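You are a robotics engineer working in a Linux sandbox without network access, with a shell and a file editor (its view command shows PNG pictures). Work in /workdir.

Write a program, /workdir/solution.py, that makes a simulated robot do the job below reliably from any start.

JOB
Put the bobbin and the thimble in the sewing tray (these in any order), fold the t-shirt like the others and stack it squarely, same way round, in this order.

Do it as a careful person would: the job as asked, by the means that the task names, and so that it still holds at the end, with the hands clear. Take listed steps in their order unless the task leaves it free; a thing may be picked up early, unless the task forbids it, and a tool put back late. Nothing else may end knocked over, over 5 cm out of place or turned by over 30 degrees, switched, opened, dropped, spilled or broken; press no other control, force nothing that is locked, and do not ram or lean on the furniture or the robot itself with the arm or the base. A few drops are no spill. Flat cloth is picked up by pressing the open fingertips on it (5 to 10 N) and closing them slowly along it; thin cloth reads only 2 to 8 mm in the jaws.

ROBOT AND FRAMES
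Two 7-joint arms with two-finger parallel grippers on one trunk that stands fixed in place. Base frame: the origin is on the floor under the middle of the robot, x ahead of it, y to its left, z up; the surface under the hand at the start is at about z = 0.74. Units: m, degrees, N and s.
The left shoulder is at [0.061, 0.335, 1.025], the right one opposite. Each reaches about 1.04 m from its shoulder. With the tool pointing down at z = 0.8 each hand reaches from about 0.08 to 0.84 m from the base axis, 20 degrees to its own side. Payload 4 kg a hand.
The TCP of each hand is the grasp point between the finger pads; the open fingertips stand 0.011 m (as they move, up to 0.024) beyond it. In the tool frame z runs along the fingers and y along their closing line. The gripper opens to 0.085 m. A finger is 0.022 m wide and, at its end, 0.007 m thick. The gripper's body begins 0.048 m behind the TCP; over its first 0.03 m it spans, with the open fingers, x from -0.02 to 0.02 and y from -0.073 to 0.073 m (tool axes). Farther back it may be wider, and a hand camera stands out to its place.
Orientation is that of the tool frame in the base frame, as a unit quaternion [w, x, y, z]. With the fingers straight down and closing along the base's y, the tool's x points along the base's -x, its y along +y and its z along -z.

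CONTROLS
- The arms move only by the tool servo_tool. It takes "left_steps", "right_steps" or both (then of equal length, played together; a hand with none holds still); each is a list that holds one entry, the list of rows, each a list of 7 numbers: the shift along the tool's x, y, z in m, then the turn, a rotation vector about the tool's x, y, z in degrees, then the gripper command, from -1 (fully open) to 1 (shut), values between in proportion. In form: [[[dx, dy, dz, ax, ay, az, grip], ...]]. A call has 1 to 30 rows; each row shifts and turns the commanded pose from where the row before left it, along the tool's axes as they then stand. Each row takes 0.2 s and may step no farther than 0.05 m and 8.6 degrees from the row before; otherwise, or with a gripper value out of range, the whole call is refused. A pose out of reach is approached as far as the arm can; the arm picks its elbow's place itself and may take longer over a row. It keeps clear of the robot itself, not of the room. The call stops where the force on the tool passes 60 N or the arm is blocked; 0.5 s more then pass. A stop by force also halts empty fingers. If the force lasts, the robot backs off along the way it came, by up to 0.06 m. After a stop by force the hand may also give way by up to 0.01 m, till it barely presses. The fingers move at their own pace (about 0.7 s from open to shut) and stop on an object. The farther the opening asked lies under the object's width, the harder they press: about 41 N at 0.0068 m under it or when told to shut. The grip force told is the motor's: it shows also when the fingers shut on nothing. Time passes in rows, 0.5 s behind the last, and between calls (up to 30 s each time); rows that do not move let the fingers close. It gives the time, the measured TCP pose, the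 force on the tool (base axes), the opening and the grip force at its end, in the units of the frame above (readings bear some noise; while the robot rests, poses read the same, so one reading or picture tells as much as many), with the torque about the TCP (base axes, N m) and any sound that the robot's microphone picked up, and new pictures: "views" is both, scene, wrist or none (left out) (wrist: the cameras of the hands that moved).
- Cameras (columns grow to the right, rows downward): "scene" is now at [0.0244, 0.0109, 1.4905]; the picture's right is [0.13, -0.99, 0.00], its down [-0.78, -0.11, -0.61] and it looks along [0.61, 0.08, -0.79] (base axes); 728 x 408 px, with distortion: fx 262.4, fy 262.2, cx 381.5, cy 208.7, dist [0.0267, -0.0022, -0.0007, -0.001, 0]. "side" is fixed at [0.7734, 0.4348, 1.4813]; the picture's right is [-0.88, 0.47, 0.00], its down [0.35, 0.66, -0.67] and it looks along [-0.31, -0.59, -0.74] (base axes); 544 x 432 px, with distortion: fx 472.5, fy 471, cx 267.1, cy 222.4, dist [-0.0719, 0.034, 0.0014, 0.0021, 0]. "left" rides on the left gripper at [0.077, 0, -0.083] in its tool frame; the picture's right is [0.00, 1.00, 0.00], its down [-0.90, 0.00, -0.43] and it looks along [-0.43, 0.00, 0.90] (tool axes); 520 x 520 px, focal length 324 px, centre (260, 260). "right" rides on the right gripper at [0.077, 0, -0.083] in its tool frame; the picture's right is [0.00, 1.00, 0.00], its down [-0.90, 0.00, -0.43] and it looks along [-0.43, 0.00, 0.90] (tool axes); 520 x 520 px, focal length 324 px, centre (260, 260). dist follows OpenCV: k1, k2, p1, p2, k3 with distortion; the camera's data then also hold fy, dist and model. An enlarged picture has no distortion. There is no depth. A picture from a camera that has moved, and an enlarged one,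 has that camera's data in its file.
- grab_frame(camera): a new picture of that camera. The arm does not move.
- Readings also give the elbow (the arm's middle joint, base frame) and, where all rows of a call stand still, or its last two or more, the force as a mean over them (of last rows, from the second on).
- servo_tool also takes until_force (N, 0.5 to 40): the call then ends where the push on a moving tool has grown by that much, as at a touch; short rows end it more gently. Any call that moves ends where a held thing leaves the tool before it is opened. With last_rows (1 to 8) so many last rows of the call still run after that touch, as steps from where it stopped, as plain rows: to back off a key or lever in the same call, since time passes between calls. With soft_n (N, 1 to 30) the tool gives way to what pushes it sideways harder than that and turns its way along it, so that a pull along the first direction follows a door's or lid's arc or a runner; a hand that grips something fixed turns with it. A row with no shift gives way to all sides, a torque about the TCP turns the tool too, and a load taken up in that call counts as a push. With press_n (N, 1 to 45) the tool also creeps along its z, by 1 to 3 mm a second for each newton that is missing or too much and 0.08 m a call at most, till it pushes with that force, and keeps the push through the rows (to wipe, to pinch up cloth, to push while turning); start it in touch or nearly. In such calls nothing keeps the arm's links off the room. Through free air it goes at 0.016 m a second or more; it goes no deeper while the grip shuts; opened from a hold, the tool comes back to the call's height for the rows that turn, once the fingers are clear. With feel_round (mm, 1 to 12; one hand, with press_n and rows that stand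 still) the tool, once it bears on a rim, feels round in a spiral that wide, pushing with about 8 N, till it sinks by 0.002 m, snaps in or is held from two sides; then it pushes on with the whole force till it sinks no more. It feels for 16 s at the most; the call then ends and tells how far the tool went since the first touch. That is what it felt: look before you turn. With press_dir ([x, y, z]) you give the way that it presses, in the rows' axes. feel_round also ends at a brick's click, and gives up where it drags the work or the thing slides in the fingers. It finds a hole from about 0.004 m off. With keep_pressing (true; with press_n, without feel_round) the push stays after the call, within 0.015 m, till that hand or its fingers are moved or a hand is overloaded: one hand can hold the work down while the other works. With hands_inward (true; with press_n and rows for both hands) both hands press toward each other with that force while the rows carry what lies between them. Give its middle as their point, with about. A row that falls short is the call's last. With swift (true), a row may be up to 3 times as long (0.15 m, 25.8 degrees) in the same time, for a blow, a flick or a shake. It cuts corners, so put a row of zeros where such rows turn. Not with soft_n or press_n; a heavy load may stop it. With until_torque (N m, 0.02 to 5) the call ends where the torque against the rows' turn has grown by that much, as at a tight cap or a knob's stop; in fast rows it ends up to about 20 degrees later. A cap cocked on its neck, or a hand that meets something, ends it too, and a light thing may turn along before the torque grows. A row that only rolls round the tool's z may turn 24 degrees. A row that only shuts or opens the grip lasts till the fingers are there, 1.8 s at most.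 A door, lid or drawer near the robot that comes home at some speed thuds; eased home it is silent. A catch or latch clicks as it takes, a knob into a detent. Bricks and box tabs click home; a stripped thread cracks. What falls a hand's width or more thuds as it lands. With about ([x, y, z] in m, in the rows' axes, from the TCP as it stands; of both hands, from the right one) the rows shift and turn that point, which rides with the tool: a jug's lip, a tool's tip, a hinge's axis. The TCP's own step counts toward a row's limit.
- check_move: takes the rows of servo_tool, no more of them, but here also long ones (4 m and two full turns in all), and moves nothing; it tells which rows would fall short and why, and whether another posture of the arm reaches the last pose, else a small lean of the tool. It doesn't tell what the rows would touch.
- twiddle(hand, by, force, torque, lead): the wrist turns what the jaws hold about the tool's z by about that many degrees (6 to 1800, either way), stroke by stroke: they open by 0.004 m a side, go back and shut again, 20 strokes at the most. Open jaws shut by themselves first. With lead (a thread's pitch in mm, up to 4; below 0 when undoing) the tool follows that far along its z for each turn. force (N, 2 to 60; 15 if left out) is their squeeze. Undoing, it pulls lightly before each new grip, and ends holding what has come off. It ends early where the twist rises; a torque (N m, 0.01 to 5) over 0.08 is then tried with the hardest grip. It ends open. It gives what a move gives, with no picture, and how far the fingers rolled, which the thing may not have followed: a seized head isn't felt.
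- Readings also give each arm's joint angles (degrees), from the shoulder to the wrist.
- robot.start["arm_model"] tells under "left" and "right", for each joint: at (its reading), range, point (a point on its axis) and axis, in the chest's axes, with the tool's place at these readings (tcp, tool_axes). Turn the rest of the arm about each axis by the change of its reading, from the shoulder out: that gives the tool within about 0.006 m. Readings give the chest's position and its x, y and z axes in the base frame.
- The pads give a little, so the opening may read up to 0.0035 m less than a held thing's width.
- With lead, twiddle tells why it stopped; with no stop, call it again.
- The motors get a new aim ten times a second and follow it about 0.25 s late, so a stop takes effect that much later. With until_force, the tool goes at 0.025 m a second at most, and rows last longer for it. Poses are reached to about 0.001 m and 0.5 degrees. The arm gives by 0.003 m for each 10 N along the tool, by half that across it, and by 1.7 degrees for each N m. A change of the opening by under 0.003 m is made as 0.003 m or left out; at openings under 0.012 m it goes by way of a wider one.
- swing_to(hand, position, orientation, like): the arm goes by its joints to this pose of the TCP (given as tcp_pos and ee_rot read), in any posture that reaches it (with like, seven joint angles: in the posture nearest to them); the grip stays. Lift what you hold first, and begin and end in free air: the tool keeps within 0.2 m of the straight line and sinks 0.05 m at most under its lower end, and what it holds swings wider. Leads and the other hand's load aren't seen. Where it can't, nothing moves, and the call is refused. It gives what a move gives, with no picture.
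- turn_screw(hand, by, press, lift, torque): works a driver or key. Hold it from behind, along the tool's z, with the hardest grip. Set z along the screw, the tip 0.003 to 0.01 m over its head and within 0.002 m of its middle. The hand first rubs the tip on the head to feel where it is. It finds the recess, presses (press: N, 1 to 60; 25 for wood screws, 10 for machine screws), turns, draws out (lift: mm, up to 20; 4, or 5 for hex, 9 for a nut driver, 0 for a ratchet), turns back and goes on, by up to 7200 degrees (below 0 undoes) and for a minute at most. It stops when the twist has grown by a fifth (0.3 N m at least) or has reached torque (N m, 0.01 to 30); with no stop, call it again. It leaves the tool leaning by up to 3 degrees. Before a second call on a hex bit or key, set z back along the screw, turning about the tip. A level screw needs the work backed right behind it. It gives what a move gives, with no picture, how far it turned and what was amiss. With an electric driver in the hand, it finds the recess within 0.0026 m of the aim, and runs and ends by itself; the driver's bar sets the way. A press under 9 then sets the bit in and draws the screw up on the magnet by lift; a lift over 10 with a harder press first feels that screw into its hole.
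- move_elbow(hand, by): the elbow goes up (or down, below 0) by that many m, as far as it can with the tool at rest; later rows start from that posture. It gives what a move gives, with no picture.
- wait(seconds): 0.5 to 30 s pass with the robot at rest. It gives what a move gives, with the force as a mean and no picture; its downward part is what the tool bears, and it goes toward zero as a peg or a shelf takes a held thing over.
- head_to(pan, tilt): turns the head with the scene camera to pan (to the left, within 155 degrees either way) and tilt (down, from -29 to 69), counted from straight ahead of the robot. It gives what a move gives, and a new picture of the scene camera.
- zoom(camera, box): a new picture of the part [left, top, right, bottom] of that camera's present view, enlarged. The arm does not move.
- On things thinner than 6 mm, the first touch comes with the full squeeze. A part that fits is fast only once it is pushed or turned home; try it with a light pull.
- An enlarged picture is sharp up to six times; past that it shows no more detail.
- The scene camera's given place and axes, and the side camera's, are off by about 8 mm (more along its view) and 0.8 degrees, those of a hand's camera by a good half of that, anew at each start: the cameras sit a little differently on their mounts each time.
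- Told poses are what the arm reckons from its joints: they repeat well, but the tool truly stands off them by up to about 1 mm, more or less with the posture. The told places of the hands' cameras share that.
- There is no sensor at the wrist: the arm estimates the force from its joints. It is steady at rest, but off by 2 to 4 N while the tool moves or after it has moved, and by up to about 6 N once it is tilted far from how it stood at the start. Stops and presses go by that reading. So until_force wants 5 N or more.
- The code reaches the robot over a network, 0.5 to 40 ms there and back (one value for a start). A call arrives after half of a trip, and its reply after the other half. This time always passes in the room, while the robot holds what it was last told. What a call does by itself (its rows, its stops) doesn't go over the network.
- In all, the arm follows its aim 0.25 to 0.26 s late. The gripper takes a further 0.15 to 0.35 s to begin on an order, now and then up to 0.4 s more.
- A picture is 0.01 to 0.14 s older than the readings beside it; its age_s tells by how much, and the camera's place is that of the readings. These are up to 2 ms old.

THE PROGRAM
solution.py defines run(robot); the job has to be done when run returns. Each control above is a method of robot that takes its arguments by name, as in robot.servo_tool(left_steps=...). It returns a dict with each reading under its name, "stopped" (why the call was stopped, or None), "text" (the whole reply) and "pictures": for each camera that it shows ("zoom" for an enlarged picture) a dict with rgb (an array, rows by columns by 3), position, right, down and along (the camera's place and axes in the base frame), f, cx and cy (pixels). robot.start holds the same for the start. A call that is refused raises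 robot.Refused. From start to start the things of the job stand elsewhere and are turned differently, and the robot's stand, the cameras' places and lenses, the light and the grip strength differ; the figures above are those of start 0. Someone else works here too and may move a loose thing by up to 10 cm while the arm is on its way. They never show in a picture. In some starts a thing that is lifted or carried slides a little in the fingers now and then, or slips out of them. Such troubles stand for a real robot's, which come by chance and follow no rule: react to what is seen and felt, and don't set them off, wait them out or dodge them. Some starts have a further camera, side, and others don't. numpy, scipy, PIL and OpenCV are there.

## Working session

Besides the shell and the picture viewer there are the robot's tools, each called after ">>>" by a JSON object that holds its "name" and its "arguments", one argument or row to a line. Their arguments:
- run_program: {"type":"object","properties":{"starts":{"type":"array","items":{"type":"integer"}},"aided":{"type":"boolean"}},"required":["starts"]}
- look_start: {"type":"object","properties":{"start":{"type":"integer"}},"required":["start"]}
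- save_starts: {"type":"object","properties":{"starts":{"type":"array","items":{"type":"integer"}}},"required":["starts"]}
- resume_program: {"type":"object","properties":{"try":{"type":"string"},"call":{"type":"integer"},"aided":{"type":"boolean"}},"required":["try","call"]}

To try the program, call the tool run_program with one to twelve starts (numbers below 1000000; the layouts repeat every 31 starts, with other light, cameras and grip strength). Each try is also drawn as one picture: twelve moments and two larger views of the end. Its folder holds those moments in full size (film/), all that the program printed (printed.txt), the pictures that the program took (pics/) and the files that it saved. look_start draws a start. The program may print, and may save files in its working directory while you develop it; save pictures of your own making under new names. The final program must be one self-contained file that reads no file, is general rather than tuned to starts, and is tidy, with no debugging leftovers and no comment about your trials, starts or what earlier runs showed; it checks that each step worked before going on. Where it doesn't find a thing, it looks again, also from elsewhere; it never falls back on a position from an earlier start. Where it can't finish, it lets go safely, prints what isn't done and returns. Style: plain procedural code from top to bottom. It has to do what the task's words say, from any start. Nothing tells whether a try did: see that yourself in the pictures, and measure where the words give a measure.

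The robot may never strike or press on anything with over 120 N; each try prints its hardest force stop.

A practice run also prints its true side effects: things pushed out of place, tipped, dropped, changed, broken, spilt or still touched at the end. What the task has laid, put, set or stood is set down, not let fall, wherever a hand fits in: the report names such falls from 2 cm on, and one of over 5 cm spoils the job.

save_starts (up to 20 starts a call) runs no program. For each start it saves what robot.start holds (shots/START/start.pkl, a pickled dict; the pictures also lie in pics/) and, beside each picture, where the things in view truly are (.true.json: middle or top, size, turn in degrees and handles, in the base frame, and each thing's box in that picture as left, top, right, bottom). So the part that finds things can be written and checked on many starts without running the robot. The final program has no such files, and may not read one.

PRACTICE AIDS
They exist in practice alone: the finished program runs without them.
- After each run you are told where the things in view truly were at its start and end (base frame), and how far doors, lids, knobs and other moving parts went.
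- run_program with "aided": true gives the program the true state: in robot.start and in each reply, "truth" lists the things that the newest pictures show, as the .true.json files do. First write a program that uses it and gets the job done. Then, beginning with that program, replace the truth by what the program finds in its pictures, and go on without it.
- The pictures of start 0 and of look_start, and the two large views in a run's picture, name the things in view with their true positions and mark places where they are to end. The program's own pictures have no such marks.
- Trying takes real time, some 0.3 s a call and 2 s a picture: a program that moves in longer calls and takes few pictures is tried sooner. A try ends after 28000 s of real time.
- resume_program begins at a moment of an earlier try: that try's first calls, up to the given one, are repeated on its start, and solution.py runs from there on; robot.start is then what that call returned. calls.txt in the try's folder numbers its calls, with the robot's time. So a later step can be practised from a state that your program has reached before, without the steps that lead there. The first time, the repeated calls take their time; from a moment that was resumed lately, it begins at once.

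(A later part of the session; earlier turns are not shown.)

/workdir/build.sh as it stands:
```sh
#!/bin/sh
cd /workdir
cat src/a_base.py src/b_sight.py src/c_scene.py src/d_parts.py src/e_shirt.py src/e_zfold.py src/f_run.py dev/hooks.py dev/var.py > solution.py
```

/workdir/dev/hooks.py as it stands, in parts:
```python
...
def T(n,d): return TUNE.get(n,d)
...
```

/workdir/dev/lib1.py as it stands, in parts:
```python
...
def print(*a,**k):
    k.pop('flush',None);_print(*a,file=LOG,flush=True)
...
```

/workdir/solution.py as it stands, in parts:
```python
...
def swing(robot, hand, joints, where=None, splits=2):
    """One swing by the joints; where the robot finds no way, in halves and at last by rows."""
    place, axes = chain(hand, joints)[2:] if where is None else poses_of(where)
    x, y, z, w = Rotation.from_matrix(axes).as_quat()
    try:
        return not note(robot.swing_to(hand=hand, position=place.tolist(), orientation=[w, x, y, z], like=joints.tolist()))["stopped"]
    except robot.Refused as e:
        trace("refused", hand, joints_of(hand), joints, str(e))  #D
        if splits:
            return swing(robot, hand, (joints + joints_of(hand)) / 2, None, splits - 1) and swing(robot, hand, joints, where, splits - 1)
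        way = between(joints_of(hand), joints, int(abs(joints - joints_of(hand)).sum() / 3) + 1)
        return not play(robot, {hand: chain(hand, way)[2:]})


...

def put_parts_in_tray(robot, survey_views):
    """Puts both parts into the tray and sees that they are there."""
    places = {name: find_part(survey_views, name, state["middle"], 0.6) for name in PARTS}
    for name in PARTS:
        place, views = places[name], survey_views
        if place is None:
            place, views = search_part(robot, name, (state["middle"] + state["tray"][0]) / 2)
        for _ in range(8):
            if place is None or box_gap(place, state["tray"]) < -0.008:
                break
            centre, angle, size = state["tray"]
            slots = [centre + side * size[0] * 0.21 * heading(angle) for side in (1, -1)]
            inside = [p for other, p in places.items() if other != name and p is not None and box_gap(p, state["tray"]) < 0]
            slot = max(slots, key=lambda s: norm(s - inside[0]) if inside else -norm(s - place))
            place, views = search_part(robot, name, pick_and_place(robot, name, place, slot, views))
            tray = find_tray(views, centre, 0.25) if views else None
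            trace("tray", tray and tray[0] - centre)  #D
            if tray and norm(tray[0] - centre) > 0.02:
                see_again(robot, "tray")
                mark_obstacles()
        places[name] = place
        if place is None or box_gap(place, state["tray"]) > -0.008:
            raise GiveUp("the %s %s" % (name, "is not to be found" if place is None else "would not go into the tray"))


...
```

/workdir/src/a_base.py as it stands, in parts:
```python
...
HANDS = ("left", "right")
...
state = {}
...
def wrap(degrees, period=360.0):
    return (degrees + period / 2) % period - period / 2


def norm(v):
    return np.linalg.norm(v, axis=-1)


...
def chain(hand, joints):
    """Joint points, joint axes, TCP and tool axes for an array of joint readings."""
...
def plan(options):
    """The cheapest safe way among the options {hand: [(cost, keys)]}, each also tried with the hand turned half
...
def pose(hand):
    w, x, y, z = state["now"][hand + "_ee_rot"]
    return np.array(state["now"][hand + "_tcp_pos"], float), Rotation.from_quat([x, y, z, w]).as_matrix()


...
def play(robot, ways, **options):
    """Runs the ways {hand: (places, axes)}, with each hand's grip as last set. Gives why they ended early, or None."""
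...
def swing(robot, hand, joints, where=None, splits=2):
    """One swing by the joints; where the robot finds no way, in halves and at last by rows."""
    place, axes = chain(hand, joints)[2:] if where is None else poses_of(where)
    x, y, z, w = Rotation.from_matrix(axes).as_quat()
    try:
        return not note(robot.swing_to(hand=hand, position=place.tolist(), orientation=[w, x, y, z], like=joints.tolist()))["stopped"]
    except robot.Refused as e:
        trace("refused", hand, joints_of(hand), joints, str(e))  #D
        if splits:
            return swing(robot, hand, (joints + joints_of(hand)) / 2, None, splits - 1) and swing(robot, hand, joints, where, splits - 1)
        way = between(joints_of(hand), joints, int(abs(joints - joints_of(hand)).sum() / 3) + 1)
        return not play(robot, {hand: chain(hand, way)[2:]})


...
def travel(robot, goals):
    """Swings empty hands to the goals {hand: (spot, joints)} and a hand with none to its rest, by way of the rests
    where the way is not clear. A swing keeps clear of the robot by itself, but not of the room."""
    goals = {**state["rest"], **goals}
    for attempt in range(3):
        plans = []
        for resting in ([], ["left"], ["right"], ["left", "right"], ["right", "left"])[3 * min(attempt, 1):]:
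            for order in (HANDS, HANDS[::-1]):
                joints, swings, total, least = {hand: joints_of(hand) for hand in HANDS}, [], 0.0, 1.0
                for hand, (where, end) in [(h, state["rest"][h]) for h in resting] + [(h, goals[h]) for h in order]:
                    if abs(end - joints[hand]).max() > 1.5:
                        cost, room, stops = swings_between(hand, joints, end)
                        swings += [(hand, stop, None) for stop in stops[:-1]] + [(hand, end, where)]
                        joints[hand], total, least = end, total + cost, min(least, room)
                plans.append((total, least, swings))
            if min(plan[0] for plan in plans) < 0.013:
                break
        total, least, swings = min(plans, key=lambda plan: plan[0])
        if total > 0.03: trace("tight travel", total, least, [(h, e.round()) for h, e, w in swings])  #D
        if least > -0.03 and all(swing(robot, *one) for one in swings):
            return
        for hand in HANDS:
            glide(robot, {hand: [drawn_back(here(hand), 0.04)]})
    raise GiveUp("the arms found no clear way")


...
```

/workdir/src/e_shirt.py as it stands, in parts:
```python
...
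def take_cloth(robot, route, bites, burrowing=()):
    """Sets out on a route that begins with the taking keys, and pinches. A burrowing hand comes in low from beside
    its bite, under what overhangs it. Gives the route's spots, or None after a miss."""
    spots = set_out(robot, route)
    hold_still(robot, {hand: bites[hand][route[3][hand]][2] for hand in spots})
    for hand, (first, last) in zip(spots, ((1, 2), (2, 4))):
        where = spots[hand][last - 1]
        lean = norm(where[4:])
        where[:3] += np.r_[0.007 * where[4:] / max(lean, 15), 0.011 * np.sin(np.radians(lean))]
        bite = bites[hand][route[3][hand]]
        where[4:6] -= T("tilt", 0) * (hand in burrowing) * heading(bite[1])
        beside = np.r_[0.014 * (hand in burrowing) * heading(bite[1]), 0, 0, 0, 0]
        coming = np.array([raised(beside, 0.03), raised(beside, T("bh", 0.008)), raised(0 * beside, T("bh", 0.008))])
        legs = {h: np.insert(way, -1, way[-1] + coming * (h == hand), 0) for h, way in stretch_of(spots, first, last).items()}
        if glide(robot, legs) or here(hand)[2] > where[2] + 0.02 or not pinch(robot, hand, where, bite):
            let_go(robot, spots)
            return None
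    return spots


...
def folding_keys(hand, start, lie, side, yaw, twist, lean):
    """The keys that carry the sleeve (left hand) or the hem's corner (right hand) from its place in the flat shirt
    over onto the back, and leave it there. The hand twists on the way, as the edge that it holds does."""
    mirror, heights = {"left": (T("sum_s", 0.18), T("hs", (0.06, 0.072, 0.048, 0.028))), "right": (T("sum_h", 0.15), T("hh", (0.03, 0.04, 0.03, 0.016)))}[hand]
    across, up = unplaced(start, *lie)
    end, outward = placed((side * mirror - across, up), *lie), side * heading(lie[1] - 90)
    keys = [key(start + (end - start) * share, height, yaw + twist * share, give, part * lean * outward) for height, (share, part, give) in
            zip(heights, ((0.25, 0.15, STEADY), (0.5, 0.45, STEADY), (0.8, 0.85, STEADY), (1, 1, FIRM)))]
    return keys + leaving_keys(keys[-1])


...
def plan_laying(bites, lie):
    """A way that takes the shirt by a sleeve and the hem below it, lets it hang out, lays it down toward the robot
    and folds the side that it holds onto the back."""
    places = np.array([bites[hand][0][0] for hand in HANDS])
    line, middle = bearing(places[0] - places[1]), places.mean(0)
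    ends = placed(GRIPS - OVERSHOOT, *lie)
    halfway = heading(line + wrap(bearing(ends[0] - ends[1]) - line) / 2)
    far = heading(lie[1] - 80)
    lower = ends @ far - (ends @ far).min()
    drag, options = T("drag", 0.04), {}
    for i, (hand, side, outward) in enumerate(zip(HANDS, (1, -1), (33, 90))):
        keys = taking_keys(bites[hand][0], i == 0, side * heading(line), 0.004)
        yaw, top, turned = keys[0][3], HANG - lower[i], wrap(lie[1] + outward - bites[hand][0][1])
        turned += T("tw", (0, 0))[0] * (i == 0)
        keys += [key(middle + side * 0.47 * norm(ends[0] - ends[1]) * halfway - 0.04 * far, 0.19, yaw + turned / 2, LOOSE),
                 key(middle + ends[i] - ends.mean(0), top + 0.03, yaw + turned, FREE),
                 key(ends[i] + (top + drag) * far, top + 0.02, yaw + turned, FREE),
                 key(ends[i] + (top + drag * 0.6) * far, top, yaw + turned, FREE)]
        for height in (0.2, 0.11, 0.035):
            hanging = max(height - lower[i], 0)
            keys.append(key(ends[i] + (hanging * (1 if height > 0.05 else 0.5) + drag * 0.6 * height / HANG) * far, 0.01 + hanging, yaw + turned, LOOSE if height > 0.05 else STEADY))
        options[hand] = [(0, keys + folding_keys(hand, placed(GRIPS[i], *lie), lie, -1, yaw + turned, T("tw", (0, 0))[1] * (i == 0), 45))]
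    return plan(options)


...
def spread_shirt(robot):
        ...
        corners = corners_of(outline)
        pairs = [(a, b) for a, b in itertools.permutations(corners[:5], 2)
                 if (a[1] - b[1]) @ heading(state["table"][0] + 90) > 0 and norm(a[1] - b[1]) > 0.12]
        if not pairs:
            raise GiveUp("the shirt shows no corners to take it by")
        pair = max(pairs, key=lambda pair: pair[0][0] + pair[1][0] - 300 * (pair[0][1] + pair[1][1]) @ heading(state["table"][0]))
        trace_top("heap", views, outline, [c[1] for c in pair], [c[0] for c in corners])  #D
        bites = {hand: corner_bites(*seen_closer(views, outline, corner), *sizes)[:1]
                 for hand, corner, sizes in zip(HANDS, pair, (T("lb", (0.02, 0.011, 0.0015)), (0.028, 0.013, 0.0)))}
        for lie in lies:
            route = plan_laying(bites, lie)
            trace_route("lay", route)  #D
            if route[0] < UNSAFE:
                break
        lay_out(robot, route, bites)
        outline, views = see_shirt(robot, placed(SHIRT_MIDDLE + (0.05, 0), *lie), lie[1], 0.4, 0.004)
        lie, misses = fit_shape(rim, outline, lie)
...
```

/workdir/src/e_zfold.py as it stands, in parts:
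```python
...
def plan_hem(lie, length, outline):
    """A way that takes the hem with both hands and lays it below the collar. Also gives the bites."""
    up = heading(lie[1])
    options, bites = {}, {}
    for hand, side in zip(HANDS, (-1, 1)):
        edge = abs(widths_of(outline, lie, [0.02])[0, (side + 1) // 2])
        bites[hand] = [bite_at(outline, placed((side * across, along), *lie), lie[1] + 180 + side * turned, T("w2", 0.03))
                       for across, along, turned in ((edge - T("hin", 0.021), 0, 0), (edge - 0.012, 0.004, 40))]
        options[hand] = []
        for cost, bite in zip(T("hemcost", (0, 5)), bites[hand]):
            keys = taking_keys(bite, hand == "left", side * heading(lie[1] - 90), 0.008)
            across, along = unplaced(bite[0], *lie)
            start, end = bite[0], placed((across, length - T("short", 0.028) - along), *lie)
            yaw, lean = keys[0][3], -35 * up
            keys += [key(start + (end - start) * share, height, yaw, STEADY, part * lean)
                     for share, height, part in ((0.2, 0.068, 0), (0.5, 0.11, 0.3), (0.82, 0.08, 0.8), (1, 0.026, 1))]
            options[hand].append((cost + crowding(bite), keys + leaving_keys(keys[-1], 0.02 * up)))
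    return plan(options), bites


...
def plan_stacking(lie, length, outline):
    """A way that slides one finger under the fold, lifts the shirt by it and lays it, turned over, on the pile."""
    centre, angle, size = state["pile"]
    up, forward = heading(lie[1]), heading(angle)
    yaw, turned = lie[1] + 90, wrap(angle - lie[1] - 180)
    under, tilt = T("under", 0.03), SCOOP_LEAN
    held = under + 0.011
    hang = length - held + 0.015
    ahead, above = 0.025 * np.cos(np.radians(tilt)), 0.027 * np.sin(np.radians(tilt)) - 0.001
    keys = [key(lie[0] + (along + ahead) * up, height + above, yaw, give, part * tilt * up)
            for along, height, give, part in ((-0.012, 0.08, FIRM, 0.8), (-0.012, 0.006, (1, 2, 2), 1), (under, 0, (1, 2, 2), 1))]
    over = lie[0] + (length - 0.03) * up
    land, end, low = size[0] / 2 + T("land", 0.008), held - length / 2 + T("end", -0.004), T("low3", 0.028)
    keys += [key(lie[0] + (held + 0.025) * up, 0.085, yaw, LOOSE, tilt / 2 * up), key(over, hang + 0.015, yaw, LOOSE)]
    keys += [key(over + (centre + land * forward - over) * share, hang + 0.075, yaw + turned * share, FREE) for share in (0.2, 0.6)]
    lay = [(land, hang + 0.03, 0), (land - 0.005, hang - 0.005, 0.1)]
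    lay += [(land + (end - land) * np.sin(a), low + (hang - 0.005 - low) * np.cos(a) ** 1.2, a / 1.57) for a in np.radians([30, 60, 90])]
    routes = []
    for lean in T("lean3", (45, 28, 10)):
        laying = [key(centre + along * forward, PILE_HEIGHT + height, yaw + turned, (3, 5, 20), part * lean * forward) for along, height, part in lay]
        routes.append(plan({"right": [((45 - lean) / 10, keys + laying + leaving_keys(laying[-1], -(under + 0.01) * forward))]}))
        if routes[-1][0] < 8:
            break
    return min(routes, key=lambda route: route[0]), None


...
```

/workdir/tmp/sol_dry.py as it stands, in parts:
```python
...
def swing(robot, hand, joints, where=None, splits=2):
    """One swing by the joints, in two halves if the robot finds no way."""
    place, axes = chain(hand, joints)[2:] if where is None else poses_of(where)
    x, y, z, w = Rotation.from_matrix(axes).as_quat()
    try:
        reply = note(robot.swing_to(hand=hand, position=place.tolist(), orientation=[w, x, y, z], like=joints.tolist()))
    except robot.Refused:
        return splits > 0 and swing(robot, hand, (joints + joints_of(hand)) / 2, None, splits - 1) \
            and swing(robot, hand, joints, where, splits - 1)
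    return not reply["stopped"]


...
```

```bash
cd /workdir; cp -r src src_043; python3 - <<'E'
import re
def sub(f,a,b,n=1):
    s=open(f).read(); assert s.count(a)>=1,(f,a); open(f,'w').write(s.replace(a,b))
f='src/e_shirt.py'
sub(f,'T("tilt", 0)','T("tilt", 4)')
sub(f,'T("lb", (0.02, 0.011, 0.0015))','T("lb", (0.023, 0.011, 0.001))')
sub(f,'T("tw", (0, 0))','T("tw", (57, 45))')
sub(f,'''    mirror, heights = {"left": (T("sum_s", 0.18), T("hs", (0.06, 0.072, 0.048, 0.028))), "right": (T("sum_h", 0.15), T("hh", (0.03, 0.04, 0.03, 0.016)))}[hand]
''','''    heights = {"left": (0.06, 0.072, 0.048, 0.028), "right": (0.03, 0.04, 0.03, 0.016)}[hand]
    mirror = T("sums", {(-1, "left"): 0.203, (-1, "right"): 0.173, (1, "left"): 0.19, (1, "right"): 0.165})[side, hand]
''')
f='src/e_zfold.py'
sub(f,'T("short", 0.028)','T("short", 0.02)')
sub(f,'T("land", 0.008)','T("land", 0.017)')
sub(f,'T("end", -0.004)','T("end", 0.005)')
sub(f,'wrap(angle - lie[1] - 180)','wrap(angle - lie[1] - 178)')
f='src/a_base.py'
sub(f,'''        return not play(robot, {hand: chain(hand, way)[2:]})
''','''        return not play(robot, {hand: chain(hand, way)[2:]}) and norm(pose(hand)[0] - place) < 0.02
''')
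sub(f,'''            for order in (HANDS, HANDS[::-1]):
''','''            for order in {HANDS, HANDS[::-1]} - {failed}:
''')
sub(f,'''    goals = {**state["rest"], **goals}
    for attempt in range(3):''','''    goals, failed = {**state["rest"], **goals}, None
    for attempt in range(3):''')
sub(f,'for order in {HANDS, HANDS[::-1]} - {failed}:','for order in [order for order in (HANDS, HANDS[::-1]) if order != failed]:')
sub(f,'plans.append((total, least, swings))','plans.append((total, least, swings, order))')
sub(f,'total, least, swings = min(plans, key=lambda plan: plan[0])','total, least, swings, failed = min(plans, key=lambda plan: plan[0])')
E
cat > dev/var.py <<'E'
VAR={}
def variant(v,known):
    return {}
E
./build.sh; grep -n "T(\"" src/*.py | wc -l; sed -n '/^def travel/,/^def set_out/p' src/a_base.py
```

```text
25
def travel(robot, goals):
    """Swings empty hands to the goals {hand: (spot, joints)} and a hand with none to its rest, by way of the rests
    where the way is not clear. A swing keeps clear of the robot by itself, but not of the room."""
    goals, failed = {**state["rest"], **goals}, None
    for attempt in range(3):
        plans = []
        for resting in ([], ["left"], ["right"], ["left", "right"], ["right", "left"])[3 * min(attempt, 1):]:
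            for order in [order for order in (HANDS, HANDS[::-1]) if order != failed]:
                joints, swings, total, least = {hand: joints_of(hand) for hand in HANDS}, [], 0.0, 1.0
                for hand, (where, end) in [(h, state["rest"][h]) for h in resting] + [(h, goals[h]) for h in order]:
                    if abs(end - joints[hand]).max() > 1.5:
                        cost, room, stops = swings_between(hand, joints, end)
                        swings += [(hand, stop, None) for stop in stops[:-1]] + [(hand, end, where)]
                        joints[hand], total, least = end, total + cost, min(least, room)
                plans.append((total, least, swings, order))
            if min(plan[0] for plan in plans) < 0.013:
                break
        total, least, swings, failed = min(plans, key=lambda plan: plan[0])
        if total > 0.03: trace("tight travel", total, least, [(h, e.round()) for h, e, w in swings])  #D
        if least > -0.03 and all(swing(robot, *one) for one in swings):
            return
        for hand in HANDS:
            glide(robot, {hand: [drawn_back(here(hand), 0.04)]})
    raise GiveUp("the arms found no clear way")


def set_out(robot, route):
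```

```bash
cd /workdir; cat > final.py <<'E'
import re,ast
src=''.join(open('src/%s.py'%n).read() for n in 'a_base b_sight c_scene d_parts e_shirt e_zfold f_run'.split())
lines=[l for l in src.split('\n') if not l.rstrip().endswith('#D')]
src='\n'.join(lines).replace('\n         put_parts_in_tray','\n        put_parts_in_tray').replace('except robot.Refused as e:','except robot.Refused:')
while True:
    m=re.search(r'(?<![\w.])T\("\w+", ',src)
    if not m: break
    i=m.end();d=0
    while not(src[i]==')' and d==0):
        d+={'(':1,'[':1,'{':1,')':-1,']':-1,'}':-1}.get(src[i],0);i+=1
    src=src[:m.start()]+src[m.end():i]+src[i+1:]
ast.parse(src);open('solution.py','w').write(src);open('tmp/final_solution.py','w').write(src)
print(len(src.split('\n')),'lines')
E
python3 final.py; python3 -m pyflakes solution.py 2>&1 | head; grep -n "trace\|#D" solution.py; ./build.sh
```

```text
1654 lines
python3.13: No module named pyflakes
```

>>> {"name": "run_program", "arguments": {
  "starts": [622,623,630,631,632,638,639,640,641,642,643,650]
}}

```text
start 622: the program ran to its end; ended at 438 s after 179 calls; force stops 0; side effects: none; picture: runs/044_start622/film.png
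truly, at the start (base frame, m): bobbin middle [0.351, -0.08, 0.759], turned 168.0 degrees; tee tray top [0.432, 0.14, 0.744], turned 0.0 degrees; thimble middle [0.369, -0.288, 0.751], turned 134.0 degrees; baby t-shirt middle [0.55, -0.131, 0.763], its own corners (two of the hem, then the upper outer ends) [[0.603, -0.183, 0.775], [0.451, -0.176, 0.742], [0.541, -0.034, 0.741], [0.623, -0.167, 0.767]], the middle of its top edge [0.614, -0.18, 0.742], 25% lying open; folded baby t-shirt middle [0.496, -0.361, 0.77], turned -86.0 degrees; folded baby t-shirt middle [0.506, -0.355, 0.75], turned -88.0 degrees; sewing tray middle [0.432, 0.14, 0.754], turned 0.0 degrees; reel divider middle [0.507, 0.29, 0.771], turned 0.0 degrees; end cheek middle [0.469, 0.275, 0.771], turned 0.0 degrees; reel divider middle [0.431, 0.29, 0.771], turned 0.0 degrees; reel divider middle [0.393, 0.29, 0.771], turned 0.0 degrees; upright holder middle [0.412, 0.29, 0.747], turned 0.0 degrees; end cheek middle [0.355, 0.275, 0.771], turned 0.0 degrees; reel divider middle [0.317, 0.29, 0.771], turned 0.0 degrees
truly, at the end (base frame, m): bobbin middle [0.405, 0.145, 0.763], turned -133.0 degrees; tee tray top [0.432, 0.147, 0.744], turned -2.0 degrees; thimble middle [0.46, 0.144, 0.755], turned 117.0 degrees; baby t-shirt middle [0.49, -0.36, 0.793], its own corners (two of the hem, then the upper outer ends) [[0.539, -0.3, 0.782], [0.553, -0.448, 0.766], [0.472, -0.335, 0.795], [0.5, -0.371, 0.792]], the middle of its top edge [0.59, -0.348, 0.776], 32% lying open; reel rod middle [0.35, 0.478, 0.764], turned -180.0 degrees; folded baby t-shirt middle [0.496, -0.361, 0.77], turned -86.0 degrees; rod knob middle [0.318, 0.475, 0.759], turned -180.0 degrees; guide bar middle [0.286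, 0.475, 0.764], turned -180.0 degrees; rod holder middle [0.317, 0.475, 0.752], turned -90.0 degrees; folded baby t-shirt middle [0.506, -0.355, 0.75], turned -88.0 degrees; dispenser board middle [0.481, 0.475, 0.75], turned -90.0 degrees; reel divider middle [0.393, 0.29, 0.771], turned 0.0 degrees; reel divider middle [0.431, 0.29, 0.771], turned 0.0 degrees; end cheek middle [0.355, 0.275, 0.771], turned 0.0 degrees; reel divider middle [0.317, 0.29, 0.771], turned 0.0 degrees; end cheek middle [0.469, 0.275, 0.771], turned 0.0 degrees

start 623: the program ran to its end; ended at 534 s after 201 calls; force stops 0; side effects: none; picture: runs/044_start623/film.png
truly, at the start (base frame, m): bobbin middle [0.308, 0.007, 0.759], turned -77.0 degrees; tee tray top [0.432, 0.14, 0.744], turned 0.0 degrees; thimble middle [0.286, -0.13, 0.751], turned 156.0 degrees; baby t-shirt middle [0.488, -0.17, 0.763], its own corners (two of the hem, then the upper outer ends) [[0.542, -0.221, 0.775], [0.39, -0.217, 0.742], [0.477, -0.073, 0.741], [0.562, -0.204, 0.767]], the middle of its top edge [0.553, -0.218, 0.742], 25% lying open; sewing tray middle [0.432, 0.14, 0.754], turned 0.0 degrees; reel divider middle [0.507, 0.29, 0.771], turned 0.0 degrees; end cheek middle [0.469, 0.275, 0.771], turned 0.0 degrees; reel divider middle [0.431, 0.29, 0.771], turned 0.0 degrees; reel divider middle [0.393, 0.29, 0.771], turned 0.0 degrees; upright holder middle [0.412, 0.29, 0.747], turned 0.0 degrees; end cheek middle [0.355, 0.275, 0.771], turned 0.0 degrees; reel divider middle [0.317, 0.29, 0.771], turned 0.0 degrees; folded baby t-shirt middle [0.492, -0.349, 0.77], turned -93.0 degrees; folded baby t-shirt middle [0.5, -0.349, 0.75], turned -96.0 degrees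; dispenser leaflet middle [0.711, 0.475, 0.873], turned -90.0 degrees; dispenser board middle [0.481, 0.475, 0.75], turned -90.0 degrees
truly, at the end (base frame, m): bobbin middle [0.405, 0.141, 0.763], turned -33.0 degrees; tee tray top [0.432, 0.14, 0.744], turned 0.0 degrees; thimble middle [0.458, 0.139, 0.755], turned -143.0 degrees; baby t-shirt middle [0.482, -0.346, 0.793], its own corners (two of the hem, then the upper outer ends) [[0.549, -0.302, 0.782], [0.552, -0.408, 0.782], [0.483, -0.318, 0.802], [0.483, -0.364, 0.786]], the middle of its top edge [0.575, -0.356, 0.785], 30% lying open; reel rod middle [0.35, 0.478, 0.764], turned -180.0 degrees; folded baby t-shirt middle [0.492, -0.349, 0.77], turned -93.0 degrees; rod knob middle [0.318, 0.475, 0.759], turned -180.0 degrees; guide bar middle [0.286, 0.475, 0.764], turned -180.0 degrees; rod holder middle [0.317, 0.475, 0.752], turned -90.0 degrees; folded baby t-shirt middle [0.5, -0.349, 0.75], turned -96.0 degrees; dispenser board middle [0.481, 0.475, 0.75], turned -90.0 degrees; reel divider middle [0.393, 0.29, 0.771], turned 0.0 degrees; reel divider middle [0.431, 0.29, 0.771], turned 0.0 degrees; end cheek middle [0.355, 0.275, 0.771], turned 0.0 degrees; reel divider middle [0.317, 0.29, 0.771], turned 0.0 degrees; end cheek middle [0.469, 0.275, 0.771], turned 0.0 degrees

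start 630: the program ran to its end; ended at 459 s after 183 calls; force stops 0; side effects: none; picture: runs/044_start630/film.png
truly, at the start (base frame, m): bobbin middle [0.403, -0.148, 0.759], turned 141.0 degrees; tee tray top [0.528, -0.16, 0.744], turned 96.0 degrees; thimble middle [0.466, -0.418, 0.751], turned 80.0 degrees; baby t-shirt middle [0.596, -0.386, 0.763], its own corners (two of the hem, then the upper outer ends) [[0.665, -0.413, 0.775], [0.522, -0.465, 0.742], [0.551, -0.299, 0.741], [0.678, -0.391, 0.767]], the middle of its top edge [0.674, -0.407, 0.742], 25% lying open; folded baby t-shirt middle [0.65, -0.601, 0.77], turned -56.0 degrees; folded baby t-shirt middle [0.653, -0.594, 0.75], turned -59.0 degrees; reel divider middle [0.467, 0.04, 0.771], turned 0.0 degrees; end cheek middle [0.505, 0.025, 0.771], turned 0.0 degrees; reel divider middle [0.543, 0.04, 0.771], turned 0.0 degrees; reel divider middle [0.581, 0.04, 0.771], turned 0.0 degrees; sewing tray middle [0.528, -0.16, 0.754], turned 96.0 degrees; upright holder middle [0.562, 0.04, 0.747], turned 0.0 degrees; end cheek middle [0.619, 0.025, 0.771], turned 0.0 degrees; guide bar middle [0.436, 0.225, 0.764], turned -180.0 degrees; rod knob middle [0.468, 0.225, 0.759], turned -180.0 degrees; reel divider middle [0.657, 0.04, 0.771], turned 0.0 degrees
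truly, at the end (base frame, m): bobbin middle [0.525, -0.133, 0.763], turned -137.0 degrees; tee tray top [0.528, -0.16, 0.744], turned 96.0 degrees; thimble middle [0.531, -0.188, 0.755], turned -4.0 degrees; baby t-shirt middle [0.65, -0.598, 0.793], its own corners (two of the hem, then the upper outer ends) [[0.664, -0.536, 0.782], [0.73, -0.626, 0.782], [0.622, -0.593, 0.795], [0.656, -0.609, 0.794]], the middle of its top edge [0.718, -0.542, 0.789], 32% lying open; reel rod middle [0.5, 0.228, 0.764], turned -180.0 degrees; guide bar middle [0.436, 0.225, 0.764], turned -180.0 degrees; rod knob middle [0.468, 0.225, 0.759], turned -180.0 degrees; rod holder middle [0.467, 0.225, 0.752], turned -90.0 degrees; folded baby t-shirt middle [0.651, -0.601, 0.77], turned -56.0 degrees; folded baby t-shirt middle [0.654, -0.594, 0.75], turned -59.0 degrees; sewing tray middle [0.528, -0.16, 0.754], turned 96.0 degrees; dispenser board middle [0.631, 0.225, 0.75], turned -90.0 degrees
Stopped, as the shirt does not lie squarely on the pile. Not done: stack it squarely.

start 631: the program ran to its end; ended at 511 s after 197 calls; force stops 0; side effects: none; picture: runs/044_start631/film.png
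truly, at the start (base frame, m): bobbin middle [0.382, -0.12, 0.759], turned -58.0 degrees; tee tray top [0.532, 0.14, 0.744], turned 0.0 degrees; thimble middle [0.388, 0.051, 0.751], turned 49.0 degrees; baby t-shirt middle [0.539, -0.112, 0.763], its own corners (two of the hem, then the upper outer ends) [[0.592, -0.163, 0.775], [0.441, -0.158, 0.742], [0.529, -0.015, 0.741], [0.613, -0.147, 0.767]], the middle of its top edge [0.603, -0.161, 0.742], 25% lying open; folded baby t-shirt middle [0.573, -0.334, 0.77], turned -117.0 degrees; folded baby t-shirt middle [0.581, -0.336, 0.75], turned -120.0 degrees; end cheek middle [0.455, 0.275, 0.771], turned 0.0 degrees; reel divider middle [0.417, 0.29, 0.771], turned 0.0 degrees; reel divider middle [0.493, 0.29, 0.771], turned 0.0 degrees; sewing tray middle [0.532, 0.14, 0.754], turned 0.0 degrees; reel divider middle [0.531, 0.29, 0.771], turned 0.0 degrees; end cheek middle [0.569, 0.275, 0.771], turned 0.0 degrees; upright holder middle [0.512, 0.29, 0.747], turned 0.0 degrees; reel divider middle [0.607, 0.29, 0.771], turned 0.0 degrees; guide bar middle [0.386, 0.475, 0.764], turned -180.0 degrees; rod knob middle [0.418, 0.475, 0.759], turned -180.0 degrees
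truly, at the end (base frame, m): bobbin middle [0.545, 0.16, 0.763], turned 17.0 degrees; tee tray top [0.532, 0.14, 0.744], turned 0.0 degrees; thimble middle [0.529, 0.127, 0.753], turned -176.0 degrees; baby t-shirt middle [0.558, -0.326, 0.791], its own corners (two of the hem, then the upper outer ends) [[0.644, -0.306, 0.782], [0.59, -0.438, 0.764], [0.548, -0.307, 0.789], [0.544, -0.333, 0.789]], the middle of its top edge [0.644, -0.357, 0.8], 32% lying open; guide bar middle [0.386, 0.475, 0.764], turned -180.0 degrees; rod knob middle [0.418, 0.475, 0.759], turned -180.0 degrees; reel rod middle [0.45, 0.478, 0.764], turned -180.0 degrees; rod holder middle [0.417, 0.475, 0.752], turned -90.0 degrees; reel divider middle [0.417, 0.29, 0.771], turned 0.0 degrees; folded baby t-shirt middle [0.573, -0.334, 0.77], turned -117.0 degrees; end cheek middle [0.455, 0.275, 0.771], turned 0.0 degrees; reel divider middle [0.493, 0.29, 0.771], turned 0.0 degrees; folded baby t-shirt middle [0.581, -0.336, 0.75], turned -120.0 degrees; reel divider middle [0.531, 0.29, 0.771], turned 0.0 degrees; dispenser board middle [0.581, 0.475, 0.75], turned -90.0 degrees; upright holder middle [0.512, 0.29, 0.747], turned 0.0 degrees

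start 632: the program ran to its end; ended at 527 s after 203 calls; force stops 0; side effects: none; picture: runs/044_start632/film.png
truly, at the start (base frame, m): bobbin middle [0.572, -0.124, 0.759], turned 1.0 degrees; tee tray top [0.632, 0.04, 0.744], turned 0.0 degrees; thimble middle [0.449, -0.119, 0.751], turned -21.0 degrees; baby t-shirt middle [0.654, -0.223, 0.763], its own corners (two of the hem, then the upper outer ends) [[0.716, -0.263, 0.775], [0.566, -0.288, 0.742], [0.625, -0.13, 0.741], [0.733, -0.243, 0.767]], the middle of its top edge [0.726, -0.258, 0.742], 24% lying open; reel divider middle [0.517, 0.19, 0.771], turned 0.0 degrees; end cheek middle [0.555, 0.175, 0.771], turned 0.0 degrees; reel divider middle [0.593, 0.19, 0.771], turned 0.0 degrees; reel divider middle [0.631, 0.19, 0.771], turned 0.0 degrees; upright holder middle [0.612, 0.19, 0.747], turned 0.0 degrees; end cheek middle [0.669, 0.175, 0.771], turned 0.0 degrees; folded baby t-shirt middle [0.633, -0.424, 0.77], turned -107.0 degrees; sewing tray middle [0.632, 0.04, 0.754], turned 0.0 degrees; reel divider middle [0.707, 0.19, 0.771], turned 0.0 degrees; folded baby t-shirt middle [0.641, -0.431, 0.75], turned -109.0 degrees; guide bar middle [0.486, 0.375, 0.764], turned -180.0 degrees; rod knob middle [0.518, 0.375, 0.759], turned -180.0 degrees
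truly, at the end (base frame, m): bobbin middle [0.606, 0.04, 0.763], turned -14.0 degrees; tee tray top [0.632, 0.04, 0.744], turned 0.0 degrees; thimble middle [0.661, 0.039, 0.755], turned 24.0 degrees; baby t-shirt middle [0.624, -0.425, 0.791], its own corners (two of the hem, then the upper outer ends) [[0.686, -0.393, 0.783], [0.644, -0.508, 0.747], [0.611, -0.402, 0.8], [0.607, -0.437, 0.785]], the middle of its top edge [0.721, -0.45, 0.789], 32% lying open; guide bar middle [0.486, 0.375, 0.764], turned -180.0 degrees; rod knob middle [0.518, 0.375, 0.759], turned -180.0 degrees; reel rod middle [0.55, 0.378, 0.764], turned -180.0 degrees; rod holder middle [0.517, 0.375, 0.752], turned -90.0 degrees; folded baby t-shirt middle [0.633, -0.424, 0.77], turned -107.0 degrees; folded baby t-shirt middle [0.641, -0.431, 0.75], turned -109.0 degrees; reel divider middle [0.517, 0.19, 0.771], turned 0.0 degrees; end cheek middle [0.555, 0.175, 0.771], turned 0.0 degrees; dispenser board middle [0.681, 0.375, 0.75], turned -90.0 degrees; reel divider middle [0.593, 0.19, 0.771], turned 0.0 degrees

start 638: the program ran to its end; ended at 504 s after 198 calls; force stops 0; side effects: none; picture: runs/044_start638/film.png
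truly, at the start (base frame, m): bobbin middle [0.451, -0.216, 0.759], turned -38.0 degrees; tee tray top [0.46, 0.06, 0.744], turned -146.0 degrees; thimble middle [0.482, -0.108, 0.751], turned 141.0 degrees; baby t-shirt middle [0.607, -0.162, 0.763], its own corners (two of the hem, then the upper outer ends) [[0.668, -0.203, 0.775], [0.518, -0.225, 0.742], [0.58, -0.069, 0.741], [0.685, -0.184, 0.767]], the middle of its top edge [0.679, -0.199, 0.742], 25% lying open; folded baby t-shirt middle [0.544, -0.389, 0.77], turned -100.0 degrees; sewing tray middle [0.46, 0.06, 0.754], turned -146.0 degrees; folded baby t-shirt middle [0.553, -0.394, 0.75], turned -103.0 degrees; end cheek middle [0.455, 0.225, 0.771], turned 0.0 degrees; reel divider middle [0.493, 0.24, 0.771], turned 0.0 degrees; reel divider middle [0.417, 0.24, 0.771], turned 0.0 degrees; reel divider middle [0.531, 0.24, 0.771], turned 0.0 degrees; end cheek middle [0.569, 0.225, 0.771], turned 0.0 degrees; upright holder middle [0.512, 0.24, 0.747], turned 0.0 degrees; reel divider middle [0.607, 0.24, 0.771], turned 0.0 degrees
truly, at the end (base frame, m): bobbin middle [0.44, 0.043, 0.763], turned 26.0 degrees; tee tray top [0.46, 0.06, 0.744], turned -146.0 degrees; thimble middle [0.483, 0.073, 0.755], turned 143.0 degrees; baby t-shirt middle [0.532, -0.389, 0.793], its own corners (two of the hem, then the upper outer ends) [[0.624, -0.367, 0.785], [0.583, -0.472, 0.784], [0.505, -0.375, 0.798], [0.542, -0.404, 0.785]], the middle of its top edge [0.626, -0.417, 0.782], 29% lying open; guide bar middle [0.386, 0.425, 0.764], turned -180.0 degrees; rod knob middle [0.417, 0.425, 0.759], turned -180.0 degrees; reel rod middle [0.45, 0.428, 0.764], turned -180.0 degrees; rod holder middle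 [0.417, 0.425, 0.752], turned -90.0 degrees; folded baby t-shirt middle [0.544, -0.389, 0.77], turned -100.0 degrees; folded baby t-shirt middle [0.553, -0.394, 0.75], turned -103.0 degrees; reel divider middle [0.417, 0.24, 0.771], turned 0.0 degrees; dispenser board middle [0.581, 0.425, 0.75], turned -90.0 degrees; end cheek middle [0.455, 0.225, 0.771], turned 0.0 degrees; reel divider middle [0.493, 0.24, 0.771], turned 0.0 degrees; reel divider middle [0.531, 0.24, 0.771], turned 0.0 degrees; upright holder middle [0.512, 0.24, 0.747], turned 0.0 degrees

start 639: the program ran to its end; ended at 452 s after 188 calls; force stops 0; side effects: none; picture: runs/044_start639/film.png
truly, at the start (base frame, m): bobbin middle [0.47, -0.067, 0.759], turned 98.0 degrees; tee tray top [0.482, 0.09, 0.744], turned 0.0 degrees; thimble middle [0.314, 0.005, 0.751], turned -105.0 degrees; baby t-shirt middle [0.557, -0.185, 0.763], its own corners (two of the hem, then the upper outer ends) [[0.61, -0.237, 0.775], [0.458, -0.23, 0.742], [0.548, -0.088, 0.741], [0.63, -0.22, 0.767]], the middle of its top edge [0.621, -0.234, 0.742], 25% lying open; sewing tray middle [0.482, 0.09, 0.754], turned 0.0 degrees; reel divider middle [0.443, 0.24, 0.771], turned 0.0 degrees; end cheek middle [0.405, 0.225, 0.771], turned 0.0 degrees; reel divider middle [0.481, 0.24, 0.771], turned 0.0 degrees; end cheek middle [0.519, 0.225, 0.771], turned 0.0 degrees; reel divider middle [0.367, 0.24, 0.771], turned 0.0 degrees; reel divider middle [0.557, 0.24, 0.771], turned 0.0 degrees; upright holder middle [0.462, 0.24, 0.747], turned 0.0 degrees; folded baby t-shirt middle [0.453, -0.436, 0.77], turned -92.0 degrees; folded baby t-shirt middle [0.461, -0.436, 0.75],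 turned -95.0 degrees; rod knob middle [0.367, 0.425, 0.759], turned -180.0 degrees
truly, at the end (base frame, m): bobbin middle [0.46, 0.096, 0.763], turned 153.0 degrees; tee tray top [0.482, 0.09, 0.744], turned 0.0 degrees; thimble middle [0.507, 0.09, 0.755], turned -60.0 degrees; baby t-shirt middle [0.441, -0.431, 0.793], its own corners (two of the hem, then the upper outer ends) [[0.51, -0.395, 0.789], [0.497, -0.535, 0.765], [0.424, -0.403, 0.793], [0.423, -0.468, 0.786]], the middle of its top edge [0.538, -0.425, 0.782], 31% lying open; reel rod middle [0.4, 0.428, 0.764], turned -180.0 degrees; guide bar middle [0.336, 0.425, 0.764], turned -180.0 degrees; folded baby t-shirt middle [0.453, -0.436, 0.77], turned -92.0 degrees; rod knob middle [0.367, 0.425, 0.759], turned -180.0 degrees; rod holder middle [0.367, 0.425, 0.752], turned -90.0 degrees; folded baby t-shirt middle [0.461, -0.436, 0.75], turned -95.0 degrees; dispenser board middle [0.531, 0.425, 0.75], turned -90.0 degrees; reel divider middle [0.367, 0.24, 0.771], turned 0.0 degrees; reel divider middle [0.443, 0.24, 0.771], turned 0.0 degrees; end cheek middle [0.405, 0.225, 0.771], turned 0.0 degrees; reel divider middle [0.481, 0.24, 0.771], turned 0.0 degrees; upright holder middle [0.462, 0.24, 0.747], turned 0.0 degrees

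start 640: the program ran to its end; ended at 543 s after 192 calls; force stops 0; side effects: none; picture: runs/044_start640/film.png
truly, at the start (base frame, m): bobbin middle [0.319, -0.24, 0.759], turned 73.0 degrees; tee tray top [0.482, 0.09, 0.744], turned 0.0 degrees; thimble middle [0.449, -0.155, 0.751], turned -93.0 degrees; baby t-shirt middle [0.54, -0.131, 0.763], its own corners (two of the hem, then the upper outer ends) [[0.599, -0.176, 0.775], [0.448, -0.187, 0.742], [0.52, -0.036, 0.741], [0.618, -0.157, 0.767]], the middle of its top edge [0.61, -0.172, 0.742], 25% lying open; folded baby t-shirt middle [0.452, -0.389, 0.77], turned -75.0 degrees; folded baby t-shirt middle [0.46, -0.378, 0.75], turned -78.0 degrees; sewing tray middle [0.482, 0.09, 0.754], turned 0.0 degrees; end cheek middle [0.405, 0.225, 0.771], turned 0.0 degrees; reel divider middle [0.367, 0.24, 0.771], turned 0.0 degrees; reel divider middle [0.443, 0.24, 0.771], turned 0.0 degrees; reel divider middle [0.481, 0.24, 0.771], turned 0.0 degrees; end cheek middle [0.519, 0.225, 0.771], turned 0.0 degrees; upright holder middle [0.462, 0.24, 0.747], turned 0.0 degrees; reel divider middle [0.557, 0.24, 0.771], turned 0.0 degrees
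truly, at the end (base frame, m): bobbin middle [0.454, 0.09, 0.763], turned 28.0 degrees; tee tray top [0.482, 0.09, 0.744], turned 0.0 degrees; thimble middle [0.509, 0.091, 0.755], turned -64.0 degrees; baby t-shirt middle [0.454, -0.388, 0.791], its own corners (two of the hem, then the upper outer ends) [[0.511, -0.304, 0.778], [0.536, -0.449, 0.764], [0.482, -0.4, 0.798], [0.435, -0.408, 0.793]], the middle of its top edge [0.516, -0.361, 0.782], 35% lying open; reel rod middle [0.4, 0.428, 0.764], turned -180.0 degrees; guide bar middle [0.336, 0.425, 0.764], turned -180.0 degrees; rod knob middle [0.367, 0.425, 0.759], turned -180.0 degrees; folded baby t-shirt middle [0.452, -0.389, 0.77], turned -75.0 degrees; rod holder middle [0.367, 0.425, 0.752], turned -90.0 degrees; folded baby t-shirt middle [0.46, -0.378, 0.75], turned -78.0 degrees; dispenser board middle [0.531, 0.425, 0.75], turned -90.0 degrees; reel divider middle [0.367, 0.24, 0.771], turned 0.0 degrees; reel divider middle [0.443, 0.24, 0.771], turned 0.0 degrees; end cheek middle [0.405, 0.225, 0.771], turned 0.0 degrees; reel divider middle [0.481, 0.24, 0.771], turned 0.0 degrees; upright holder middle [0.462, 0.24, 0.747], turned 0.0 degrees

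start 641: the program ran to its end; ended at 440 s after 175 calls; force stops 0; side effects: none; picture: runs/044_start641/film.png
truly, at the start (base frame, m): bobbin middle [0.373, -0.018, 0.759], turned -72.0 degrees; tee tray top [0.482, 0.09, 0.744], turned 0.0 degrees; thimble middle [0.292, -0.212, 0.751], turned -24.0 degrees; baby t-shirt middle [0.571, -0.198, 0.763], its own corners (two of the hem, then the upper outer ends) [[0.602, -0.265, 0.775], [0.462, -0.205, 0.742], [0.596, -0.105, 0.741], [0.627, -0.258, 0.767]], the middle of its top edge [0.613, -0.267, 0.742], 25% lying open; folded baby t-shirt middle [0.534, -0.379, 0.77], turned -116.0 degrees; end cheek middle [0.519, 0.225, 0.771], turned 0.0 degrees; reel divider middle [0.557, 0.24, 0.771], turned 0.0 degrees; reel divider middle [0.481, 0.24, 0.771], turned 0.0 degrees; reel divider middle [0.443, 0.24, 0.771], turned 0.0 degrees; folded baby t-shirt middle [0.542, -0.382, 0.75], turned -118.0 degrees; sewing tray middle [0.482, 0.09, 0.754], turned 0.0 degrees; end cheek middle [0.405, 0.225, 0.771], turned 0.0 degrees; upright holder middle [0.462, 0.24, 0.747], turned 0.0 degrees; reel divider middle [0.367, 0.24, 0.771], turned 0.0 degrees; dispenser board middle [0.531, 0.425, 0.75], turned -90.0 degrees; rod knob middle [0.367, 0.425, 0.759], turned -180.0 degrees
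truly, at the end (base frame, m): bobbin middle [0.463, 0.103, 0.763], turned -14.0 degrees; tee tray top [0.487, 0.105, 0.744], turned -3.0 degrees; thimble middle [0.516, 0.103, 0.755], turned 34.0 degrees; baby t-shirt middle [0.512, -0.375, 0.792], its own corners (two of the hem, then the upper outer ends) [[0.602, -0.32, 0.767], [0.56, -0.467, 0.787], [0.501, -0.37, 0.799], [0.498, -0.373, 0.785]], the middle of its top edge [0.598, -0.407, 0.782], 33% lying open; reel rod middle [0.4, 0.428, 0.764], turned -180.0 degrees; guide bar middle [0.336, 0.425, 0.764], turned -180.0 degrees; rod knob middle [0.367, 0.425, 0.759], turned -180.0 degrees; rod holder middle [0.367, 0.425, 0.752], turned -90.0 degrees; folded baby t-shirt middle [0.534, -0.379, 0.77], turned -116.0 degrees; dispenser board middle [0.531, 0.425, 0.75], turned -90.0 degrees; folded baby t-shirt middle [0.542, -0.382, 0.75], turned -118.0 degrees; reel divider middle [0.367, 0.24, 0.771], turned 0.0 degrees; reel divider middle [0.443, 0.24, 0.771], turned 0.0 degrees; end cheek middle [0.405, 0.225, 0.771], turned 0.0 degrees; reel divider middle [0.481, 0.24, 0.771], turned 0.0 degrees; upright holder middle [0.462, 0.24, 0.747], turned 0.0 degrees

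start 642: the program ran to its end; ended at 541 s after 216 calls; force stops 0; side effects: none; picture: runs/044_start642/film.png
truly, at the start (base frame, m): bobbin middle [0.503, -0.214, 0.759], turned -82.0 degrees; tee tray top [0.632, 0.04, 0.744], turned 0.0 degrees; thimble middle [0.487, -0.042, 0.751], turned 37.0 degrees; baby t-shirt middle [0.743, -0.249, 0.763], its own corners (two of the hem, then the upper outer ends) [[0.774, -0.316, 0.775], [0.635, -0.257, 0.742], [0.768, -0.155, 0.741], [0.799, -0.308, 0.767]], the middle of its top edge [0.786, -0.317, 0.742], 25% lying open; end cheek middle [0.555, 0.175, 0.771], turned 0.0 degrees; reel divider middle [0.517, 0.19, 0.771], turned 0.0 degrees; reel divider middle [0.593, 0.19, 0.771], turned 0.0 degrees; sewing tray middle [0.632, 0.04, 0.754], turned 0.0 degrees; reel divider middle [0.631, 0.19, 0.771], turned 0.0 degrees; end cheek middle [0.669, 0.175, 0.771], turned 0.0 degrees; folded baby t-shirt middle [0.56, -0.446, 0.77], turned -62.0 degrees; upright holder middle [0.612, 0.19, 0.747], turned 0.0 degrees; folded baby t-shirt middle [0.565, -0.435, 0.75], turned -64.0 degrees; reel divider middle [0.707, 0.19, 0.771], turned 0.0 degrees; guide bar middle [0.486, 0.375, 0.764], turned -180.0 degrees; rod knob middle [0.517, 0.375, 0.759], turned -180.0 degrees
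truly, at the end (base frame, m): bobbin middle [0.608, 0.04, 0.763], turned -101.0 degrees; tee tray top [0.632, 0.04, 0.744], turned 0.0 degrees; thimble middle [0.658, 0.039, 0.755], turned 96.0 degrees; baby t-shirt middle [0.547, -0.452, 0.791], its own corners (two of the hem, then the upper outer ends) [[0.581, -0.363, 0.782], [0.642, -0.499, 0.774], [0.525, -0.447, 0.795], [0.554, -0.469, 0.785]], the middle of its top edge [0.631, -0.423, 0.782], 34% lying open; guide bar middle [0.486, 0.375, 0.764], turned -180.0 degrees; rod knob middle [0.517, 0.375, 0.759], turned -180.0 degrees; reel rod middle [0.55, 0.378, 0.764], turned -180.0 degrees; folded baby t-shirt middle [0.561, -0.446, 0.77], turned -62.0 degrees; rod holder middle [0.517, 0.375, 0.752], turned -90.0 degrees; folded baby t-shirt middle [0.565, -0.435, 0.75], turned -64.0 degrees; reel divider middle [0.517, 0.19, 0.771], turned 0.0 degrees; end cheek middle [0.555, 0.175, 0.771], turned 0.0 degrees; dispenser board middle [0.681, 0.375, 0.75], turned -90.0 degrees; reel divider middle [0.593, 0.19, 0.771], turned 0.0 degrees

start 643: the program ran to its end; ended at 420 s after 171 calls; force stops 0; side effects: none; picture: runs/044_start643/film.png
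truly, at the start (base frame, m): bobbin middle [0.505, -0.071, 0.759], turned 177.0 degrees; tee tray top [0.514, 0.072, 0.744], turned -19.0 degrees; thimble middle [0.439, -0.172, 0.751], turned 119.0 degrees; baby t-shirt middle [0.731, -0.208, 0.763], its own corners (two of the hem, then the upper outer ends) [[0.793, -0.248, 0.775], [0.644, -0.273, 0.742], [0.702, -0.115, 0.741], [0.81, -0.228, 0.767]], the middle of its top edge [0.803, -0.243, 0.742], 25% lying open; sewing tray middle [0.514, 0.072, 0.754], turned -19.0 degrees; folded baby t-shirt middle [0.667, -0.395, 0.77], turned -121.0 degrees; reel divider middle [0.517, 0.24, 0.771], turned 0.0 degrees; end cheek middle [0.555, 0.225, 0.771], turned 0.0 degrees; folded baby t-shirt middle [0.675, -0.395, 0.75], turned -124.0 degrees; reel divider middle [0.593, 0.24, 0.771], turned 0.0 degrees; reel divider middle [0.631, 0.24, 0.771], turned 0.0 degrees; upright holder middle [0.612, 0.24, 0.747], turned 0.0 degrees; end cheek middle [0.669, 0.225, 0.771], turned 0.0 degrees; reel divider middle [0.707, 0.24, 0.771], turned 0.0 degrees
truly, at the end (base frame, m): bobbin middle [0.541, 0.061, 0.763], turned -159.0 degrees; tee tray top [0.514, 0.072, 0.744], turned -19.0 degrees; thimble middle [0.49, 0.08, 0.755], turned 69.0 degrees; baby t-shirt middle [0.665, -0.398, 0.794], its own corners (two of the hem, then the upper outer ends) [[0.761, -0.385, 0.783], [0.654, -0.465, 0.782], [0.672, -0.381, 0.8], [0.657, -0.4, 0.791]], the middle of its top edge [0.738, -0.458, 0.775], 31% lying open; guide bar middle [0.486, 0.425, 0.764], turned -180.0 degrees; rod knob middle [0.518, 0.425, 0.759], turned -180.0 degrees; reel rod middle [0.55, 0.428, 0.764], turned -180.0 degrees; rod holder middle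 [0.517, 0.425, 0.752], turned -90.0 degrees; reel divider middle [0.517, 0.24, 0.771], turned 0.0 degrees; end cheek middle [0.555, 0.225, 0.771], turned 0.0 degrees; folded baby t-shirt middle [0.667, -0.395, 0.77], turned -121.0 degrees; reel divider middle [0.593, 0.24, 0.771], turned 0.0 degrees; folded baby t-shirt middle [0.675, -0.395, 0.75], turned -124.0 degrees; dispenser board middle [0.681, 0.425, 0.75], turned -90.0 degrees; reel divider middle [0.631, 0.24, 0.771], turned 0.0 degrees; upright holder middle [0.612, 0.24, 0.747], turned 0.0 degrees

start 650: the program ran to its end; ended at 495 s after 181 calls; force stops 0; side effects: none; picture: runs/044_start650/film.png
truly, at the start (base frame, m): bobbin middle [0.572, -0.074, 0.759], turned -116.0 degrees; tee tray top [0.515, 0.064, 0.744], turned -86.0 degrees; thimble middle [0.431, 0.121, 0.751], turned 62.0 degrees; baby t-shirt middle [0.634, -0.158, 0.763], its own corners (two of the hem, then the upper outer ends) [[0.689, -0.207, 0.775], [0.538, -0.207, 0.742], [0.621, -0.061, 0.741], [0.709, -0.19, 0.767]], the middle of its top edge [0.7, -0.204, 0.742], 25% lying open; reel divider middle [0.517, 0.29, 0.771], turned 0.0 degrees; end cheek middle [0.555, 0.275, 0.771], turned 0.0 degrees; reel divider middle [0.593, 0.29, 0.771], turned 0.0 degrees; reel divider middle [0.631, 0.29, 0.771], turned 0.0 degrees; upright holder middle [0.612, 0.29, 0.747], turned 0.0 degrees; end cheek middle [0.669, 0.275, 0.771], turned 0.0 degrees; sewing tray middle [0.515, 0.064, 0.754], turned -86.0 degrees; reel divider middle [0.707, 0.29, 0.771], turned 0.0 degrees; folded baby t-shirt middle [0.701, -0.35, 0.77], turned -79.0 degrees; guide bar middle [0.486, 0.475, 0.764], turned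 -180.0 degrees; folded baby t-shirt middle [0.71, -0.339, 0.75], turned -81.0 degrees; rod knob middle [0.518, 0.475, 0.759], turned -180.0 degrees
truly, at the end (base frame, m): bobbin middle [0.518, 0.037, 0.763], turned 172.0 degrees; tee tray top [0.515, 0.064, 0.744], turned -86.0 degrees; thimble middle [0.514, 0.092, 0.755], turned 7.0 degrees; baby t-shirt middle [0.697, -0.358, 0.793], its own corners (two of the hem, then the upper outer ends) [[0.749, -0.28, 0.782], [0.779, -0.401, 0.784], [0.687, -0.35, 0.801], [0.694, -0.375, 0.785]], the middle of its top edge [0.792, -0.338, 0.786], 30% lying open; guide bar middle [0.486, 0.475, 0.764], turned -180.0 degrees; rod knob middle [0.518, 0.475, 0.759], turned -180.0 degrees; rod holder middle [0.517, 0.475, 0.752], turned -90.0 degrees; reel rod middle [0.55, 0.478, 0.764], turned -180.0 degrees; reel divider middle [0.517, 0.29, 0.771], turned 0.0 degrees; end cheek middle [0.555, 0.275, 0.771], turned 0.0 degrees; reel divider middle [0.593, 0.29, 0.771], turned 0.0 degrees; reel divider middle [0.631, 0.29, 0.771], turned 0.0 degrees; upright holder middle [0.612, 0.29, 0.747], turned 0.0 degrees; folded baby t-shirt middle [0.702, -0.35, 0.77], turned -79.0 degrees; dispenser board middle [0.681, 0.475, 0.75], turned -90.0 degrees; folded baby t-shirt middle [0.71, -0.339, 0.75], turned -81.0 degrees
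```

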